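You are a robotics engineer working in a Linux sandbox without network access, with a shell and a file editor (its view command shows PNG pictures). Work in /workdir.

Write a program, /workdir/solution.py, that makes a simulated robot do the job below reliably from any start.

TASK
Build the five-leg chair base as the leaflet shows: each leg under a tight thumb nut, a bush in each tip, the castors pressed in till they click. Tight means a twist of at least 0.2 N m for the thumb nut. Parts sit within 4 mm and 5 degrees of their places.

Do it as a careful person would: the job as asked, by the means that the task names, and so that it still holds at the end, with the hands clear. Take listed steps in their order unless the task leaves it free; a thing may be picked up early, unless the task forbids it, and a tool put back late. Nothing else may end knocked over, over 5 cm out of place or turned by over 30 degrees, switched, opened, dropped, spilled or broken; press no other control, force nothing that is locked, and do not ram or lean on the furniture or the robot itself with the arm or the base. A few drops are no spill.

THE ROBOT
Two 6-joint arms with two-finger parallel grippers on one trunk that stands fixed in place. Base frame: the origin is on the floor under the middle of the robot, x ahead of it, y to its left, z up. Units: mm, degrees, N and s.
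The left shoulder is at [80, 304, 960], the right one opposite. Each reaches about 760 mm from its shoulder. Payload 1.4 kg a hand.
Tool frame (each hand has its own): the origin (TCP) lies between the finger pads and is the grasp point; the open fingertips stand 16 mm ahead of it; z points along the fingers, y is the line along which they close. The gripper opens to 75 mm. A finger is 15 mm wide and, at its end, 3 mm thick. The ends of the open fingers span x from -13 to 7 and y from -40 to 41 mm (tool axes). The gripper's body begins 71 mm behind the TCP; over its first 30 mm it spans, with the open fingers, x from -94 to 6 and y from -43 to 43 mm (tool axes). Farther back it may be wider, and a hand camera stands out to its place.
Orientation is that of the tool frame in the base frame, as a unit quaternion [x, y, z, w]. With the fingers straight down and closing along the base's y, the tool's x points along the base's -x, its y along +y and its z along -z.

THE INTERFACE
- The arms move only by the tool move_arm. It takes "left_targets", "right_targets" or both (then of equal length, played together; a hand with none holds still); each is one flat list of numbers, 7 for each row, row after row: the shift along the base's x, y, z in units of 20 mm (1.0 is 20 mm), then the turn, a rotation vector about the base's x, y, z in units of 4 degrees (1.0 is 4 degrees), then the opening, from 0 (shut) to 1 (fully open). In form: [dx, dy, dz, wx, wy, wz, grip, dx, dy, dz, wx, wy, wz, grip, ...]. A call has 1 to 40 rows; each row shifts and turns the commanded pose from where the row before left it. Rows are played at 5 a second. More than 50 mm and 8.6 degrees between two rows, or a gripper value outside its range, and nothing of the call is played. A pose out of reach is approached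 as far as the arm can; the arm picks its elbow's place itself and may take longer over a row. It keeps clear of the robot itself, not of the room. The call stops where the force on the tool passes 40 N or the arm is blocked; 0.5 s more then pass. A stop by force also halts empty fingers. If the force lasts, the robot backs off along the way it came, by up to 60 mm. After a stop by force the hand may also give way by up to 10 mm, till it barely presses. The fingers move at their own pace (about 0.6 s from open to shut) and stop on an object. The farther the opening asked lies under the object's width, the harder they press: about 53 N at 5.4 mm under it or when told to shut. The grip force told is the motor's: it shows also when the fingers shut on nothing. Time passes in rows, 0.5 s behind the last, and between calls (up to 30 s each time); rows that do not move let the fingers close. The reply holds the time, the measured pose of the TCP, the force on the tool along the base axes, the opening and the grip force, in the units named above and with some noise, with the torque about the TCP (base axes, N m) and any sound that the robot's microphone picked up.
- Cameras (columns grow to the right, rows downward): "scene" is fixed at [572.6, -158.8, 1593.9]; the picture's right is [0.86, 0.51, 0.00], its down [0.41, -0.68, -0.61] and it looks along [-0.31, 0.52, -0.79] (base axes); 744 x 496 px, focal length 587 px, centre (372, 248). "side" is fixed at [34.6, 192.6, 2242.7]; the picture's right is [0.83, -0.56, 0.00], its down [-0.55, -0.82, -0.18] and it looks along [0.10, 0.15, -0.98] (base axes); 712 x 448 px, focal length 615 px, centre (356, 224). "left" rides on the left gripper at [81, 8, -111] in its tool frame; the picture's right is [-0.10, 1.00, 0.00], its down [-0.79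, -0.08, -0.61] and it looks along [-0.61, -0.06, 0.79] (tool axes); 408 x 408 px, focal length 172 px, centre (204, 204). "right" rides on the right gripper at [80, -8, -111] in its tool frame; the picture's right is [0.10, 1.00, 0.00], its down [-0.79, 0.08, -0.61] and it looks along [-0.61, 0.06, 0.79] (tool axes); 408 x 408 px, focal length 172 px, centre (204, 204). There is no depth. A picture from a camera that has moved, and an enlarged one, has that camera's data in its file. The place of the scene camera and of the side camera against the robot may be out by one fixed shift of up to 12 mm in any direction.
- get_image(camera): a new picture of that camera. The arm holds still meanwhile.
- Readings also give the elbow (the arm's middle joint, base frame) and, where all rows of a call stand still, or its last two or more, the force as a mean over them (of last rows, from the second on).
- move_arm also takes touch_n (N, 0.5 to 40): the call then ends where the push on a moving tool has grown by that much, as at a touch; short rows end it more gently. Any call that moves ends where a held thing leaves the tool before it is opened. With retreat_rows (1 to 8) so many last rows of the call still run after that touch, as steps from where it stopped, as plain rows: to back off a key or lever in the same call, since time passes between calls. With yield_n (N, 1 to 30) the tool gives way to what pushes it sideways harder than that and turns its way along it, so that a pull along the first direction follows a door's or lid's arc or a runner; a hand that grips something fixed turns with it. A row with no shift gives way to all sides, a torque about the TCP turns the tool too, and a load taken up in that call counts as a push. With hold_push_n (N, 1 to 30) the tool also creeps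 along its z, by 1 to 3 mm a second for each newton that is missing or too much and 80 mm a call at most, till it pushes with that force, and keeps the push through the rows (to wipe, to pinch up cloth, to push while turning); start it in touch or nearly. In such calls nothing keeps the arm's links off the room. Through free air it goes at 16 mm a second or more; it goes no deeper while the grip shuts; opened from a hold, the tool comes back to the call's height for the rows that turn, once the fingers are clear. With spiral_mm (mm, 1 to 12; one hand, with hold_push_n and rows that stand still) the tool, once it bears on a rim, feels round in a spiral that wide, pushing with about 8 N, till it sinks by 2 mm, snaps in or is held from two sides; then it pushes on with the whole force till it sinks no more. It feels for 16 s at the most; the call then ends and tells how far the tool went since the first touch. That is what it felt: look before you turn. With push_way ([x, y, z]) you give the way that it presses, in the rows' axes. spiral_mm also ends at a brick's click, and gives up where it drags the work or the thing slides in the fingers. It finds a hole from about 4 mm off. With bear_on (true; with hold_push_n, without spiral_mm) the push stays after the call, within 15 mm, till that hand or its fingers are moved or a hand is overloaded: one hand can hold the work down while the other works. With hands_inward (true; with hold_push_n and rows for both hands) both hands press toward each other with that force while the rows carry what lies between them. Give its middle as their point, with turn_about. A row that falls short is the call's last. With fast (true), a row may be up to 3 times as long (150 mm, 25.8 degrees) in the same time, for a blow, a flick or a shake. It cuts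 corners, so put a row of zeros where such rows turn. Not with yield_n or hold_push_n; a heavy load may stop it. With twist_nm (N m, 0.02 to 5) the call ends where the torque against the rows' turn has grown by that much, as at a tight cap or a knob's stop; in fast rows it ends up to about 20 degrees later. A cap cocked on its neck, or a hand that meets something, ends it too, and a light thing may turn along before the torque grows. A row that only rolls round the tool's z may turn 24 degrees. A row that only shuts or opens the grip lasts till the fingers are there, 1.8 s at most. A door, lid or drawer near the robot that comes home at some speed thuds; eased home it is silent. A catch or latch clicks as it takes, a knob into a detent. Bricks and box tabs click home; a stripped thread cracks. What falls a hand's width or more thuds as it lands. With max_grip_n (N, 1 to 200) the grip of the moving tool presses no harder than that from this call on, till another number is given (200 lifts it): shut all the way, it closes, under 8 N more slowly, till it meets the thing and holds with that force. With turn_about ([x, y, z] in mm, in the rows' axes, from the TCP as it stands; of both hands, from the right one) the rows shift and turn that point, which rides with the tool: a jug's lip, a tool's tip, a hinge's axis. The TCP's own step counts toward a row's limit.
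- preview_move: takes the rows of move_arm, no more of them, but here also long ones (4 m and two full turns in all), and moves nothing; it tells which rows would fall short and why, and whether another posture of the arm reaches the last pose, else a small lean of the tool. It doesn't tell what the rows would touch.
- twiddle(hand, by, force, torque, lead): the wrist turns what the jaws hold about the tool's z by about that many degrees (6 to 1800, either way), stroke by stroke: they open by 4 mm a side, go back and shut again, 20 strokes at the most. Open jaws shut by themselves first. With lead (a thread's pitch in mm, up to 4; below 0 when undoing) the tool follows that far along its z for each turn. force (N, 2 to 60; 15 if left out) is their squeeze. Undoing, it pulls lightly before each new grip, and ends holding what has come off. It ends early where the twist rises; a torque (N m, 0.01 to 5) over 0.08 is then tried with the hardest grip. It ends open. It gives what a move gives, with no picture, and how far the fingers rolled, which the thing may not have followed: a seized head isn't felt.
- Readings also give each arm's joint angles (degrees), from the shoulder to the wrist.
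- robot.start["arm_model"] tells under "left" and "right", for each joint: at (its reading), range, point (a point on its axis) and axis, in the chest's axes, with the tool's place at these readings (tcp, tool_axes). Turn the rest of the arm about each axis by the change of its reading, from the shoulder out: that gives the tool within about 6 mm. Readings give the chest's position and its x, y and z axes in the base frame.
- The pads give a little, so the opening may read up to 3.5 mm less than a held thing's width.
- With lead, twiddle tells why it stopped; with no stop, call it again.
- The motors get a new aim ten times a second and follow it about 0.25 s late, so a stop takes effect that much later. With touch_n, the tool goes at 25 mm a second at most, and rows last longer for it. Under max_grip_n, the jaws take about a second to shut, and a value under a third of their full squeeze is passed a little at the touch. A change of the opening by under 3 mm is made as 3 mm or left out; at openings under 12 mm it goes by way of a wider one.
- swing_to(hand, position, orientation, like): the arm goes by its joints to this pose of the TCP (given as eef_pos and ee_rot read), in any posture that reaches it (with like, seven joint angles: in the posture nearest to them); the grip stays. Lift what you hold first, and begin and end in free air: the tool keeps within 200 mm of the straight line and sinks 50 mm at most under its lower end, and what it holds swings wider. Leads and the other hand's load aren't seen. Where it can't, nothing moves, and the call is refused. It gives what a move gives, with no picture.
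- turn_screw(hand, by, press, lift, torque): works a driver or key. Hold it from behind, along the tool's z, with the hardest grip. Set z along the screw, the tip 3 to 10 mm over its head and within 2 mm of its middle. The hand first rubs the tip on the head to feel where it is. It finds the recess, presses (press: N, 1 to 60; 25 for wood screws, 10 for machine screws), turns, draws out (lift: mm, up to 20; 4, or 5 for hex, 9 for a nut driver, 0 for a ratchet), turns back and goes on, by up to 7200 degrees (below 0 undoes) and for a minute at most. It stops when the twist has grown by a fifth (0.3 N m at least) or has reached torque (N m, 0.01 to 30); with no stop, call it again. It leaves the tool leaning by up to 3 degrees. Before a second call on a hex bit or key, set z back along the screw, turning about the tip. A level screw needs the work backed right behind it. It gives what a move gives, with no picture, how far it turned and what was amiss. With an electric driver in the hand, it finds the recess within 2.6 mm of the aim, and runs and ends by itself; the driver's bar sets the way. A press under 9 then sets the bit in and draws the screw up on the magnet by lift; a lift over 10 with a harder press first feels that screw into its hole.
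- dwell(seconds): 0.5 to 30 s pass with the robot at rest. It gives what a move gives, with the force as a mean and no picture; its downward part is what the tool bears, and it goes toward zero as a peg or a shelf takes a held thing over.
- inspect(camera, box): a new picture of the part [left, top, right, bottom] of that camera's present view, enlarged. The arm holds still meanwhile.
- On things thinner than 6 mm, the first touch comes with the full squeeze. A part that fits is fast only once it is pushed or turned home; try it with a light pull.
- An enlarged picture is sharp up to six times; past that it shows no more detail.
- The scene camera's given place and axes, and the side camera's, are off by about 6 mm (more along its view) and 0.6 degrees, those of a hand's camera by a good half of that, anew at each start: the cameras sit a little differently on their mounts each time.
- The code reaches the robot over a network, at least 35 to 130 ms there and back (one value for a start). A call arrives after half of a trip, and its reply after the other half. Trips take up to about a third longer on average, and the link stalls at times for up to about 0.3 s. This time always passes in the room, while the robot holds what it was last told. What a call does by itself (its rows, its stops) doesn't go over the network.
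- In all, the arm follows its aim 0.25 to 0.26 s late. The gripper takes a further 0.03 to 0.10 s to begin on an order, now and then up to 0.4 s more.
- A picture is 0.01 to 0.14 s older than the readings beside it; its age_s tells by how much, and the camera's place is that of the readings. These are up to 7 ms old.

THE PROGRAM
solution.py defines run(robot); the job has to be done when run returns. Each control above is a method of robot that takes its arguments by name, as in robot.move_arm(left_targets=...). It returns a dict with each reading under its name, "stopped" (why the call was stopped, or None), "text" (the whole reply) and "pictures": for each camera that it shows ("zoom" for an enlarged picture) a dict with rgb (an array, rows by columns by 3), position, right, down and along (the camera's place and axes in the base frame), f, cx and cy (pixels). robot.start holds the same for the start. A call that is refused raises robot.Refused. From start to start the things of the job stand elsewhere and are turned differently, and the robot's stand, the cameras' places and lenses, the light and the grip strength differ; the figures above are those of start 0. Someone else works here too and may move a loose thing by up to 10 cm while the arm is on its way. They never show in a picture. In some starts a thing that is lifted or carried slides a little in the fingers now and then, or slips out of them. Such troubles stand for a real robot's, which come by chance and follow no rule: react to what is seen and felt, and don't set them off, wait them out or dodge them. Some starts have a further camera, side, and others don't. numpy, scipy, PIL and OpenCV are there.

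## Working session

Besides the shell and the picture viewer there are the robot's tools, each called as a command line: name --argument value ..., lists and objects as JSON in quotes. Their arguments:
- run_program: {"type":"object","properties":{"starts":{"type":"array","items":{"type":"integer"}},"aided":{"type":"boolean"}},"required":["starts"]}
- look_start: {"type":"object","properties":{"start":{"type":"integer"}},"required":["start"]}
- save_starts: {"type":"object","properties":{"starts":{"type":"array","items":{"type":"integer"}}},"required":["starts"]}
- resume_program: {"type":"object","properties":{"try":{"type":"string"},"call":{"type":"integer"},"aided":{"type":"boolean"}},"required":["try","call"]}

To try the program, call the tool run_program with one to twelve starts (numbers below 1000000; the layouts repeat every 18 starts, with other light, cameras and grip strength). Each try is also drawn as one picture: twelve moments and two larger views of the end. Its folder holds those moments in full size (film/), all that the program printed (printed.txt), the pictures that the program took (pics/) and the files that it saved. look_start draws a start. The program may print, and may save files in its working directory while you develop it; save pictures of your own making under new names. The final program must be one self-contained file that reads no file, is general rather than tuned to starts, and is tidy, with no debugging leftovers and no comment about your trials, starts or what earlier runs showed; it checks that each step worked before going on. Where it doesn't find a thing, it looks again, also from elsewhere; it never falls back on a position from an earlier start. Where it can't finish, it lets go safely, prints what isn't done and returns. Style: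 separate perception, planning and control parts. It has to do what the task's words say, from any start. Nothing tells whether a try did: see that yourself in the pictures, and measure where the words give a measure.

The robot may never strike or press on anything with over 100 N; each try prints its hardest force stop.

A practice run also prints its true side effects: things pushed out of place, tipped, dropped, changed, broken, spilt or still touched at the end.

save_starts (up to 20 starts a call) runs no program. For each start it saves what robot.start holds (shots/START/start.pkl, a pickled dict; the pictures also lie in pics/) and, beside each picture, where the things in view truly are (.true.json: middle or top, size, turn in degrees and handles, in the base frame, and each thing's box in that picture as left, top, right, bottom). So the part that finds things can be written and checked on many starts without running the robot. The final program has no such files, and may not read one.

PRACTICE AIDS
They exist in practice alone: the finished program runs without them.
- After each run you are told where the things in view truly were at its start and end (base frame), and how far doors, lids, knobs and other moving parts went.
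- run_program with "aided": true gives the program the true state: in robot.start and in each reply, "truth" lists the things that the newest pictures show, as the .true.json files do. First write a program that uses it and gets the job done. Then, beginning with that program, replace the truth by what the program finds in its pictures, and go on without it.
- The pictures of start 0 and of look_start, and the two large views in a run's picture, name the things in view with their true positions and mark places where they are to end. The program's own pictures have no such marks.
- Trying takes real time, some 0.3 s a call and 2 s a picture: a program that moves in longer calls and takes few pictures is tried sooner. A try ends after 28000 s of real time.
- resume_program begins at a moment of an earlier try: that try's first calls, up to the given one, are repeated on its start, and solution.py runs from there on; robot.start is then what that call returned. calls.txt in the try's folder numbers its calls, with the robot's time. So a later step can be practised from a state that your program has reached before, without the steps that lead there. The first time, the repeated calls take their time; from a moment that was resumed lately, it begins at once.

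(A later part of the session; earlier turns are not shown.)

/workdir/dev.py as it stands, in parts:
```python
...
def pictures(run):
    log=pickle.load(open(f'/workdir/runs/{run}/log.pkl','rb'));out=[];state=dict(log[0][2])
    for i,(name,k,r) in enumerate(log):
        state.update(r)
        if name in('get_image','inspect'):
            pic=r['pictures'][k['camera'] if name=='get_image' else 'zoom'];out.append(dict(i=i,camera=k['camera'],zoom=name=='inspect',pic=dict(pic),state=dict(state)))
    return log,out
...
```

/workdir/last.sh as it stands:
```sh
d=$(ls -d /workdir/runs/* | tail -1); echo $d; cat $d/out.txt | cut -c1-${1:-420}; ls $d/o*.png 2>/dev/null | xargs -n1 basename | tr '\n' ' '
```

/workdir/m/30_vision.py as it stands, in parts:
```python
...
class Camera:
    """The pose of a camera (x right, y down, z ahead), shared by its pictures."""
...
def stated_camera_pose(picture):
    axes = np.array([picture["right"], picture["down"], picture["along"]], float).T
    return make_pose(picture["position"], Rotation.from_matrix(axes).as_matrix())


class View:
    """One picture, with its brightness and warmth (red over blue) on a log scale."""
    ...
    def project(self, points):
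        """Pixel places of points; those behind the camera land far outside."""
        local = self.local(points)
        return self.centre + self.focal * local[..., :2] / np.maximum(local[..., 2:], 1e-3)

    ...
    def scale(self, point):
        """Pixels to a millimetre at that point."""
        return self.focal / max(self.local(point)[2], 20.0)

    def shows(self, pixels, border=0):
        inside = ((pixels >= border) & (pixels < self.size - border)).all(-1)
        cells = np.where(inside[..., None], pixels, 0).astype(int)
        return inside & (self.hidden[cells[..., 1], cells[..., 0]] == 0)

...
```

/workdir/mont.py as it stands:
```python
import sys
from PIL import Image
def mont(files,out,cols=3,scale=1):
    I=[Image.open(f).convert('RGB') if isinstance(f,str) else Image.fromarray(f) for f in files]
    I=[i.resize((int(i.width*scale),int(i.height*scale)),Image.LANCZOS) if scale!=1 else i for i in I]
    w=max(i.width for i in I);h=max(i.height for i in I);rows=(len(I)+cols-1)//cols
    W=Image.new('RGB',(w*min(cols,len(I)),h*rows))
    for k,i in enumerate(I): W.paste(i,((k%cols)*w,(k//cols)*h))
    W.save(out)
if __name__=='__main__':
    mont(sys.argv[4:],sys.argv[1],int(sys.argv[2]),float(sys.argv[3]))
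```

```bash
cd /workdir; sh last.sh 260 2>/dev/null | grep -v fing
```

```text
/workdir/runs/018_start4
lead 3.0 #1 t388 [439.88 197.27 816.53]  F [ 0.5  1.5 -0.6] M [-0.17 -0.04  0.1 ] w 25.7/57
lead 6.0 #2 t390 [440.14 197.02 816.58]  F [ 4.5 -0.2  0.7] M [-0.05  0.18  0.34] w 25.7/57
lead 8.0 #3 t391 [439.96 197.28 816.55]  F [ 3.1 -0.4 -0.2] M [-0.11  0.13  0.42] w 25.7/57
lead 9.0 #4 t392 [440.07 197.46 816.51]  F [ 3.1 -0.2  1.2] M [0.03 0.12 0.54] w 25.7/57
lead 10.0 #5 t394 [440.08 197.65 816.57]  F [ 2.8 -0.2 -0.8] M [-0.02  0.08  0.58] w 25.7/58
anchor #9 t399 [437.73 198.04 867.06]  F [-0.4  1.  -1.9] M [ 0.01 -0.08 -0.06] w 43.7/0
over #10 t401 [348.87 200.82 848.93] err [-0.1   1.06  1.93  0.21 -0.1   0.39] F [ 6.6 -1.1 -1.4] M [ 0.11  0.05 -0.1 ] w 43.7/0
at #11 t404 [348.34 199.37 797.34] err [-0.63 -0.39  0.34 -0.02  0.32 -0.04] F [ 0.1 -0.1  2.7] M [0.04 0.03 0.07] w 43.7/0
shut #12 t405 [348.72 200.8  797.86]  F [ 0.8 -0.8 -0.6] M [0.09 0.03 0.  ] w 24.5/56
moved #13 t407 [343.57 157.71 797.51] err [-13.95   9.77  -0.35   1.3    2.21  -7.95] F [-10.4   7.2   1.2] M [-0.57 -0.77 -1.14] w 24.8/57
   lag [-0.19  1.11 -1.47 -1.29 -0.99  8.12] [([483.0, 180.0, 779.0], -82.0, 0), ([377.0, 163.0, 786.0], -170.0, 0), ([438.0, 174.0, 805.0], -57.0, 0)] [503.01 199.33 749.  ]
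moved #15 t409 [360.94 108.34 797.54] err [-22.92   7.06  -0.32   0.29   2.86 -13.11] F [-8.4  7.3  2.2] M [-0.33 -0.17 -2.04] w 25.2/57
   lag [-0.8   1.27 -1.81 -1.4   0.25 12.7 ] [([490.0, 161.0, 779.0], -69.0, 0), ([391.0, 121.0, 786.0], -157.0, 0), ([447.0, 145.0, 805.0], -44.0, 0)] [503.01 199.33 749.  ]
moved #17 t411 [392.91  71.44 797.17] err [-31.68   5.    -0.69   0.31   4.18 -13.47] F [-10.4   7.    0.4] M [-0.27 -0.08 -2.02] w 26.5/57
   lag [-0.92  1.29 -2.02 -2.45  0.99 12.99] [([500.0, 159.0, 779.0], -52.0, 0), ([417.0, 92.0, 786.0], -140.0, 0), ([464.0, 131.0, 805.0], -27.0, 0)] [503.01 199.33 749.  ]
moved #19 t413 [390.7   66.94 797.39] err [-13.89  15.5   -0.47   2.38   1.86 -11.29] F [10.1  0.3 -0.7] M [ 0.02  0.95 -2.06] w 27.7/57
   lag [ 0.48 -1.56  0.83 -3.36 -1.51 12.11] [([500.0, 159.0, 779.0], -52.0, 0), ([417.0, 92.0, 786.0], -140.0, 0), ([464.0, 131.0, 805.0], -27.0, 0)] [483.01 184.33 749.  ]
moved #21 t415 [389.65  65.31 797.82] err [ 5.06 28.87 -0.05  4.98 -1.6  -9.87] F [13.2  3.3  0.9] M [-0.01  0.79 -1.98] w 28.1/58
   lag [ 1.93 -1.18  1.   -2.1  -5.65 12.1 ] [([499.0, 159.0, 779.0], -52.0, 0), ([417.0, 92.0, 786.0], -140.0, 0), ([464.0, 131.0, 805.0], -27.0, 0)] [463.01 169.33 749.  ]
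obs hub #26 | cam  [-0.86 -0.48 -0.2  -0.14 -0.05 -0.12] | hub 0.33 [-0.59 -2.64  0.    0.    0.   -0.35]
[489.3 179.2 749. ] -135.38902854023615 [([499.0, 159.0, 779.0], -52.0, 0), ([416.0, 92.0, 786.0], -140.0, 0), ([464.0, 131.0, 805.0], -27.0, 0)]
cal right 0.58 866 [-0.79 -3.73 -1.78  2.43 -1.58  4.93]
cal right 0.52 509 [10.56  1.71  1.42 -0.41  1.38 -0.11]
cal right 0.73 450 [ 4.12 -2.58 -2.64 -0.06  1.15  0.19]
cal right 0.49 730 [ 1.27 -2.38 -0.77  0.06  0.15  0.13]
cal right 0.56 664 [ 0.9   0.88  0.05  0.12  0.36 -0.13]
cal right 0.51 891 [ 2.53 -1.23  0.24  0.02  0.21  0.18]
cal right 0.51 618 [-1.28  0.02 -0.99 -0.19 -0.29  0.09]
cal right 0.69 526 [ 0.   -1.42  0.51 -0.02  0.22  0.  ]
[-5.89  1.51  2.91 -0.23 -0.03 -0.08 -0.64  0.08 -0.89 -0.8  -1.99 -4.99 -1.44 -0.26  2.01  0.    0.   -0.6   0.05  0.49]
CHECKPOINT f 44
o026_hub.png 
```

```bash
cd /workdir; python3 - <<'E'
from dev import *
log,pics=pictures('006_start16');Z=[p for p in pics if p['camera']=='scene' and p['zoom']];print([(p['i'],round(p['pic']['f'])) for p in Z])
out=[]
for P3 in[(553,150,755),(553-190,150,755),(553-59,150+181,755),(553+154,150+112,755)]:
    best=None
    for p in Z:
        v=View(p['pic'],Camera(stated_camera_pose(p['pic'])));u=v.project(np.array(P3,float))
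        if v.shows(u,30) and(best is None or v.focal>best[0].focal): best=(v,u)
    if best:
        v,u=best;h=int(v.scale(np.array(P3,float))*55);x,y=u.astype(int);im=v.rgb[max(0,y-h*2//3):y+h*2//3,max(0,x-h):x+h];out.append(cv2.resize((255*(im/255)**.7).astype(np.uint8),(690,460),interpolation=cv2.INTER_CUBIC))
mont(out,'v/a.png',2)
E
```

```text
[(4, 3350), (5, 1256), (6, 1480), (7, 5055), (8, 7196), (9, 6476), (10, 5308), (11, 1687)]
```

View /workdir/v/a.png

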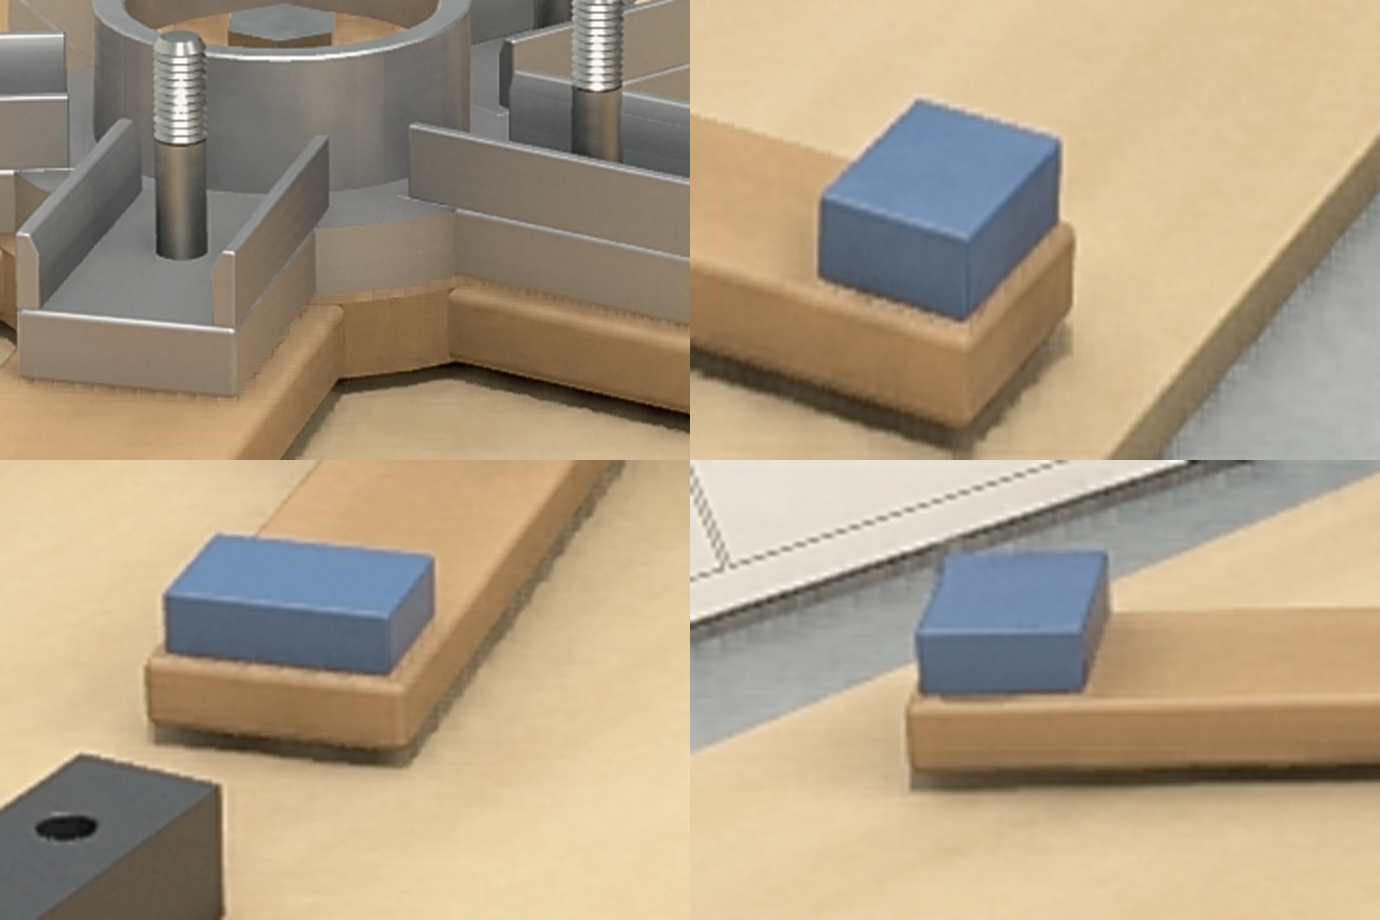

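```bash
cd /workdir; ls; wc -l m/*.py x/*.py *.py; cat m/00_head.py m/10_geometry.py m/20_models.py
```

```text
build.py
dev.py
devrun.py
exp1.py
exp2.py
exp3.py
exp4.py
fit1.pkl
fit1.py
fit2.pkl
fit2.py
fit3.py
fit4.py
fit5.py
fit6.py
kinfit.py
last.sh
m
mont.py
pics
runs
shots
solution.py
src
start0
t1.py
t2.py
t3.py
tab.py
v
x
    12 m/00_head.py
    99 m/10_geometry.py
   322 m/20_models.py
    68 m/25_errors.py
   279 m/30_vision.py
   195 m/60_control.py
    91 x/common.py
    20 x/e1.py
    40 x/e2.py
    20 x/e3.py
    17 x/e4.py
    20 x/e5.py
    25 x/e6.py
    19 x/e7.py
     5 build.py
    35 dev.py
    28 devrun.py
    16 exp1.py
    10 exp2.py
    29 exp3.py
    18 exp4.py
    44 fit1.py
    48 fit2.py
    39 fit3.py
    27 fit4.py
    19 fit5.py
    20 fit6.py
    27 kinfit.py
    11 mont.py
  1117 solution.py
    20 t1.py
    32 t2.py
    13 t3.py
    10 tab.py
  2795 total
"""Builds the five-leg chair base: legs, thumb nuts, bushes, castors.

Lengths are in mm and angles in degrees. A pose is a 4 x 4 matrix in the base
frame. The file has these parts: geometry, models, perception, planning,
control and the job itself.
"""
import itertools

import cv2
import numpy as np
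from scipy.spatial.transform import Rotation


# =============================================================================
# Geometry
# =============================================================================

UP = np.array([0.0, 0.0, 1.0])


def shift(x=0.0, y=0.0, z=0.0):
    """Pose of a pure shift; arrays give a stack of poses."""
    x, y, z = np.broadcast_arrays(x, y, z)
    pose = np.tile(np.eye(4), x.shape + (1, 1))
    pose[..., 0, 3], pose[..., 1, 3], pose[..., 2, 3] = x, y, z
    return pose


def _turn(angle, i, j):
    angle = np.radians(angle)
    pose = np.tile(np.eye(4), np.shape(angle) + (1, 1))
    pose[..., i, i] = pose[..., j, j] = np.cos(angle)
    pose[..., j, i] = np.sin(angle)
    pose[..., i, j] = -np.sin(angle)
    return pose


def turn_x(angle):
    return _turn(angle, 1, 2)


def turn_y(angle):
    return _turn(angle, 2, 0)


def turn_z(angle):
    return _turn(angle, 0, 1)


def make_pose(position, rotation):
    pose = np.eye(4)
    pose[:3, :3], pose[:3, 3] = rotation, position
    return pose


def inverse(pose):
    result = np.array(pose)
    result[..., :3, :3] = np.swapaxes(pose[..., :3, :3], -1, -2)
    result[..., :3, 3] = -(result[..., :3, :3] @ pose[..., :3, 3:])[..., 0]
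    return result


def transform(pose, points):
    """Points (n, 3) under a pose or a stack of poses; a single point stays one."""
    points = np.asarray(points, float)
    if points.ndim == 1:
        return pose[..., :3, :3] @ points + pose[..., :3, 3]
    return points @ np.swapaxes(pose[..., :3, :3], -1, -2) + pose[..., None, :3, 3]


def nudge(step, pivot):
    """The motion that turns by step[3:] about the pivot and shifts by step[:3]."""
    rotation = Rotation.from_rotvec(step[3:], degrees=True).as_matrix()
    return make_pose(pivot - rotation @ pivot + step[:3], rotation)


def difference(goal, pose):
    """Shift and rotation vector that lead from a pose to the goal."""
    rotation = Rotation.from_matrix(goal[..., :3, :3] @ np.swapaxes(pose[..., :3, :3], -1, -2))
    return np.concatenate([goal[..., :3, 3] - pose[..., :3, 3], rotation.as_rotvec(degrees=True)], -1)


def blend(start, goal, share):
    return nudge(difference(goal, start) * share, start[:3, 3]) @ start


def length(vector):
    return np.linalg.norm(vector, axis=-1)


def unit(vector):
    return vector / np.maximum(length(vector), 1e-9)[..., None]


def heading(vector):
    return np.degrees(np.arctan2(vector[..., 1], vector[..., 0]))


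def angle_between(a, b):
    return np.degrees(np.arccos(np.clip((unit(a) * unit(b)).sum(-1), -1, 1)))


def wrap(angle, period=360.0):
    return (angle + period / 2) % period - period / 2


def righted(pose, axis, toward=UP):
    """The pose after the least turn about its origin that lays axis onto toward."""
    normal = unit(np.cross(axis, toward)) * angle_between(axis, toward)
    return nudge(np.r_[0, 0, 0, normal], pose[:3, 3]) @ pose


# =============================================================================
# Models of the parts
# =============================================================================

BOARD_HALF = np.array([205.0, 450.0])
BOARD_THICKNESS = 9.0
RACK_HEIGHT = 25.0
RACK_HOLES = [(-165.0 + 76 * k, -380.0, RACK_HEIGHT) for k in range(5)]
PEGS = [(-165.0 + 76 * k, -310.0, 0.0) for k in range(5)]
STUD_RADIUS = 58.0          # from the middle of the hub
STUD_TOP = 60.0
PAD_RADIUS = 185.0
CHANNEL_FLOOR = 26.0
LEG_HEIGHT = 22.0
LEG_HOLE, LEG_SOCKET = -60.7, 69.3
NUT_HEIGHT = 15.6
BUSH_BODY, BUSH_HEIGHT = 16.4, 21.6
CASTOR_STEM = 22.0
CASTOR_AXLE = np.array([16.2, 0.0, 32.0])
WHEEL_RADIUS, WHEEL_FACE = 25.0, 24.3


class Shape:
    """Solids of a part, and the edges by which it shows in a picture.

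    A solid is a pose, half sizes and a flag: a box, or a cylinder along z.
    An outline is the pair of lines at which the side of a cylinder turns away.
    """

    def __init__(self):
        self.solids, self.outlines = [], []
        self.points, self.tangents = np.zeros((0, 3)), np.zeros((0, 3))
        self.frame = np.eye(4)

    def _edge(self, points, tangents):
        self.points = np.r_[self.points, transform(self.frame, points)]
        self.tangents = np.r_[self.tangents, tangents @ self.frame[:3, :3].T]

    def line(self, start, end, count):
        start, end = np.array(start, float), np.array(end, float)
        shares = np.linspace(0, 1, count + 2)[1:-1, None]
        self._edge(start + shares * (end - start), np.tile(unit(end - start), (count, 1)))

    def circle(self, x, z, radius, count, arc=(0, 360)):
        angles = np.radians(arc[0] + (np.arange(count) + 0.5) * (arc[1] - arc[0]) / count)
        cos, sin, zero = np.cos(angles), np.sin(angles), np.zeros(count)
        self._edge(np.c_[x + radius * cos, radius * sin, z + zero], np.c_[-sin, cos, zero])

    def outline(self, x, z_range, radius, count):
        for z in np.linspace(*z_range, count + 2)[1:-1]:
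            self.outlines.append(np.r_[transform(self.frame, [x, 0, z]), self.frame[:3, 2], radius])

    def block(self, x_range, y_range, z_range):
        low, high = np.array([x_range, y_range, z_range], float).T
        self.solids.append((self.frame @ shift(*(low + high) / 2), (high - low) / 2, False))

    def rod(self, x, z_range, radius):
        half = np.array([radius, radius, (z_range[1] - z_range[0]) / 2])
        self.solids.append((self.frame @ shift(x, 0, sum(z_range) / 2), half, True))

    def box(self, x_range, y_range, z_range, counts):
        self.block(x_range, y_range, z_range)
        for y, z in itertools.product(y_range, z_range):
            self.line([x_range[0], y, z], [x_range[1], y, z], counts[0])
        for x, z in itertools.product(x_range, z_range):
            self.line([x, y_range[0], z], [x, y_range[1], z], counts[1])
        for x, y in itertools.product(x_range, y_range):
            self.line([x, y, z_range[0]], [x, y, z_range[1]], counts[2])

    def cylinder(self, x, z_range, radius, count, outline_count=3):
        self.rod(x, z_range, radius)
        self.outline(x, z_range, radius, outline_count)
        for z in z_range:
            self.circle(x, z, radius, count)

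    def edges(self, eye):
        """Edge points and their tangents as seen from eye (in the shape's frame)."""
        if not self.outlines:
            return self.points, self.tangents
        outlines = np.array(self.outlines)
        centres, axes, radii = outlines[:, :3], outlines[:, 3:6], outlines[:, 6:]
        across = eye - centres
        across -= axes * (across * axes).sum(1, keepdims=True)
        cos = np.minimum(radii / np.maximum(length(across), 1e-6)[:, None], 1.0)
        middle = centres + radii * cos * unit(across)
        aside = radii * np.sqrt(1 - cos ** 2) * np.cross(axes, unit(across))
        return np.r_[self.points, middle + aside, middle - aside], np.r_[self.tangents, axes, axes]


def board_shape():
    """The board with its rack and pegs; the origin is the middle of its top."""
    shape = Shape()
    x, y = BOARD_HALF
    shape.box((-x, x), (-y, y), (-BOARD_THICKNESS, 0), (40, 90, 0))
    shape.box((-185, 159), (-395, -365), (0, RACK_HEIGHT), (36, 5, 3))
    for hole, peg in zip(RACK_HOLES, PEGS):
        shape.frame = shift(*hole)
        shape.circle(0, 0, 5.6, 10)
        shape.frame = shift(*peg)
        shape.cylinder(0, (0, 9), 4.8, 8, 2)
    return shape


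def hub_shape():
    """The hub on its star-shaped jig; the origin lies under its middle."""
    shape = Shape()
    for k in range(5):
        shape.frame = turn_z(72 * k)
        shape.block((30, 200), (-22, 22), (4, 15))
        shape.box((172.2, 197.8), (-18.8, 18.8), (15, 25.5), (5, 6, 2))
        shape.block((30, 87.7), (-16.6, 16.6), (15, CHANNEL_FLOOR))
        for z in (15, CHANNEL_FLOOR):
            shape.line([87.7, -16.6, z], [87.7, 16.6, z], 5)
        for side in (-1, 1):
            shape.block((34, 87.7), sorted((13.6 * side, 16.6 * side)), (CHANNEL_FLOOR, 37.7))
            for z in (4, 15):
                shape.line([50, 21.8 * side, z], [200, 21.8 * side, z], 10)
            shape.line([45, 16.6 * side, 15], [87.7, 16.6 * side, 15], 5)
            shape.line([34, 16.6 * side, 37.7], [87.7, 16.6 * side, 37.7], 7)
            shape.line([87.7, 16.6 * side, 15], [87.7, 16.6 * side, 37.7], 3)
        shape.rod(STUD_RADIUS, (CHANNEL_FLOOR, STUD_TOP - 1), 3.9)
        shape.outline(STUD_RADIUS, (CHANNEL_FLOOR, STUD_TOP - 2), 3.9, 7)
        shape.circle(STUD_RADIUS, STUD_TOP, 2.9, 6)
        shape.circle(0, CHANNEL_FLOOR, 46, 3, (22, 50))
    shape.frame = np.eye(4)
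    shape.rod(0, (0, 15), 56)
    shape.rod(0, (15, CHANNEL_FLOOR), 46)
    shape.rod(0, (CHANNEL_FLOOR, 47.4), 29.6)
    shape.circle(0, 47.4, 29.6, 36)
    shape.circle(0, 47.4, 25.0, 36)
    return shape


def leg_shape():
    """A leg along x with the socket at +x; the origin is under its middle."""
    shape = Shape()
    shape.block((-83.5, LEG_SOCKET), (-12.3, 12.3), (0, LEG_HEIGHT))
    shape.rod(LEG_SOCKET, (0, LEG_HEIGHT), 14.2)
    shape.outline(LEG_SOCKET, (0, LEG_HEIGHT), 14.2, 4)
    for z in (0, LEG_HEIGHT):
        for y in (-12.3, 12.3):
            shape.line([-83.5, y, z], [61, y, z], 18)
        shape.line([-83.5, -12.3, z], [-83.5, 12.3, z], 6)
        shape.circle(LEG_SOCKET, z, 14.2, 18, (-120, 120))
        shape.circle(LEG_HOLE, z, 4.4, 12)
    for y in (-12.3, 12.3):
        shape.line([-83.5, y, 0], [-83.5, y, LEG_HEIGHT], 4)
    shape.circle(LEG_SOCKET, LEG_HEIGHT, 8.5, 20)
    return shape


def nut_shape():
    """A thumb nut, collar down; the origin is the middle of its foot."""
    shape = Shape()
    shape.cylinder(0, (5.5, NUT_HEIGHT - 0.2), 12.8, 28, 4)
    shape.cylinder(0, (0, 5.5), 8.2, 14, 2)
    for z in (0, NUT_HEIGHT - 0.2):
        shape.circle(0, z, 4.5, 14)
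    return shape


def bush_shape():
    """A bush, flange up; the origin is the middle of its foot."""
    shape = Shape()
    shape.cylinder(0, (BUSH_BODY, BUSH_HEIGHT), 12.0, 28, 2)
    shape.rod(0, (0, BUSH_BODY), 8.1)
    shape.outline(0, (0, BUSH_BODY), 8.1, 6)
    shape.circle(0, 0, 8.1, 18)
    for z in (0, BUSH_HEIGHT):
        shape.circle(0, z, 5.5, 14)
    return shape


def castor_shape():
    """A castor, stem down and axle along y; the origin is the root of the stem."""
    shape = Shape()
    shape.rod(0, (-CASTOR_STEM, 0), 5.3)
    shape.outline(0, (-CASTOR_STEM + 2, 0), 5.3, 8)
    shape.circle(0, -CASTOR_STEM, 3.8, 8)
    shape.rod(0, (0, 34), 8.3)
    shape.outline(0, (1, 30), 8.3, 8)
    shape.circle(0, 1, 8.3, 14)
    for side in (-1, 1):
        shape.frame = shift(*CASTOR_AXLE) @ turn_x(90 * side)
        shape.rod(0, (9.6, WHEEL_FACE), WHEEL_RADIUS - 0.8)
        shape.outline(0, (11, 23), WHEEL_RADIUS, 3)
        shape.circle(0, 9.6, WHEEL_RADIUS - 0.8, 32)
        shape.circle(0, WHEEL_FACE, WHEEL_RADIUS - 0.8, 32)
        shape.circle(0, WHEEL_FACE, 16.5, 16)
        shape.rod(0, (0, 9.6), 21.3)
        shape.outline(0, (0, 7), 21.3, 2)
    return shape


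SHAPES = {"board": board_shape(), "hub": hub_shape(), "leg": leg_shape(), "nut": nut_shape(),
          "bush": bush_shape(), "castor": castor_shape()}


class Body:
    """A thing in the room: its kind and its pose."""

    def __init__(self, kind, pose, shape=None):
        self.kind, self.shape, self.pose = kind, shape or SHAPES[kind], np.array(pose)

    @property
    def position(self):
        return self.pose[:3, 3]

    def solids(self):
        return [(self.pose @ pose, half, is_round) for pose, half, is_round in self.shape.solids]


# =============================================================================
# Model of the arms
# =============================================================================

MIRROR = {"left": -1, "right": 1}
JOINT_LOW = np.array([-148.0, -88.0, 2.0, -88.0, 2.0, -118.0])
JOINT_HIGH = np.array([173.0, 118.0, 175.0, 88.0, 178.0, 118.0])
UPPER_ARM, FOREARM, WRIST_LINK = 264.0, (-60.0, 245.0), 74.0
WRIST_TO_TCP = np.array([44.0, 0.0, 166.3])
FINGERTIP = 16.0
FULL_OPENING = 75.0
FINGERS_DOWN = turn_y(180)


def shoulder(side):
    return np.array([60.0, -300.0 * MIRROR[side], 960.0])


def link_poses(side, joints):
    """Poses of the six links and of the tool for one or many sets of joint angles."""
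    q, mirror = np.moveaxis(np.asarray(joints, float), -1, 0), MIRROR[side]
    steps = [shift(*shoulder(side)) @ turn_z(mirror * q[0]),
             shift(20) @ turn_y(q[1]),
             shift(z=UPPER_ARM) @ turn_y(q[2]),
             shift(FOREARM[0], 0, FOREARM[1]) @ turn_y(q[3]),
             shift(z=WRIST_LINK) @ turn_x(mirror * (q[4] - 90)),
             turn_z(mirror * q[5]),
             shift(*WRIST_TO_TCP)]
    return list(itertools.accumulate(steps, np.matmul))


def forward(side, joints):
    return link_poses(side, joints)[-1]


def backward(side, tool):
    """Joint angles for one or many tool poses; NaN where the arm is too short."""
    mirror = MIRROR[side]
    wrist = transform(tool, -WRIST_TO_TCP) - shoulder(side)
    swing = heading(wrist)
    local = turn_z(-swing) @ tool
    lean = -np.degrees(np.arcsin(np.clip(local[..., 1, 2], -1, 1)))
    pitch = np.degrees(np.arctan2(local[..., 0, 2], local[..., 2, 2])) % 360
    roll = heading((inverse(turn_y(pitch) @ turn_x(lean)) @ local)[..., :3, 0])
    out = length(wrist[..., :2]) - 20 - WRIST_LINK * np.sin(np.radians(pitch))
    up = wrist[..., 2] - WRIST_LINK * np.cos(np.radians(pitch))
    forearm = np.hypot(*FOREARM)
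    cos = (out ** 2 + up ** 2 - UPPER_ARM ** 2 - forearm ** 2) / (2 * UPPER_ARM * forearm)
    bend = np.arccos(np.where(abs(cos) <= 1, cos, np.nan))
    lift = np.degrees(np.arctan2(out, up)
                      - np.arctan2(forearm * np.sin(bend), UPPER_ARM + forearm * np.cos(bend)))
    elbow = np.degrees(bend + np.arctan2(-FOREARM[0], FOREARM[1]))
    return np.stack([mirror * swing, lift, elbow, pitch - lift - elbow,
                     90 + mirror * lean, mirror * roll], -1)


def joint_axes(side, links):
    mirror = MIRROR[side]
    columns = [(2, mirror), (1, 1), (1, 1), (1, 1), (0, mirror), (2, mirror)]
    return np.array([sign * link[..., :3, column] for link, (column, sign) in zip(links, columns)])


def jacobian(side, joints, point=None):
    """Shift of a point on the tool (mm) and turn of the tool (degrees) for a degree of each joint."""
    links = link_poses(side, joints)
    axes = joint_axes(side, links)
    point = links[6][:3, 3] if point is None else point
    levers = point - np.array([link[:3, 3] for link in links[:6]])
    return np.c_[np.radians(np.cross(axes, levers)), axes].T


def gravity_torques(side, joints):
    """Rough torques (N m) that the arm's own weight puts on its joints."""
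    links = link_poses(side, joints)
    axes, torques = joint_axes(side, links), np.zeros(np.shape(joints))
    masses = [(1.2, [0, 0, 132]), (1.0, [-50, 0, 122]), (0.45, [-50, 0, 60]), (0.4, [0, 0, 0]),
              (0.7, [5, 0, 75])]
    for index, (mass, centre) in enumerate(masses, 1):
        place = transform(links[index], centre)
        for joint in range(1, index + 1):
            lever, axis = place - links[joint][..., :3, 3], axes[joint]
            torques[..., joint] += 9.81e-3 * mass * (lever[..., 0] * axis[..., 1] - lever[..., 1] * axis[..., 0])
    return torques


FINGER_PROFILE = [(16, -8, 3), (-12, -30, 7.5), (-36, -58, 18), (-48, -100, 22), (-68, -100, 24)]
FINGER_FRONT = 5.6          # each row above: z, the heel's x and the thickness there


def finger_shape(opening):
    """The outlines of both fingers as the hand's camera sees them (tool frame)."""
    shape = Shape()
    for side in (-1, 1):
        for start, end, count in [((5.6, 3.0, 11), (5.6, 7.0, -12), 10), ((5.5, 9.2, -17.7), (5.6, 15.4, -31.7), 6),
                                  ((3, 0.3, 16), (-6, 0.3, 16), 6), ((-8.5, 0.2, 14), (-18.3, 0.1, 1.2), 6),
                                  ((-18.3, 0.1, 1.2), (-36.4, 1.2, -19.4), 8)]:
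            shape.line(*[(x, side * (opening / 2 + y), z) for x, y, z in (start, end)], count)
    return shape


def hand_hulls(opening):
    """The fingers and the gripper's body as convex pieces (corner points in the tool frame)."""
    pieces = []
    for side, pair in itertools.product((-1, 1), zip(FINGER_PROFILE, FINGER_PROFILE[1:])):
        pieces.append([(x, side * (opening / 2 + y), z) for z, heel, thickness in pair
                       for x in (heel, FINGER_FRONT) for y in (0, thickness)])
    pieces.append(list(itertools.product((-94, 7), (-46, 46), (-90, -60))))
    pieces.append(list(itertools.product((-74, -14), (-31, 31), (-200, -90))))
    return [np.array(piece, float) for piece in pieces]
```

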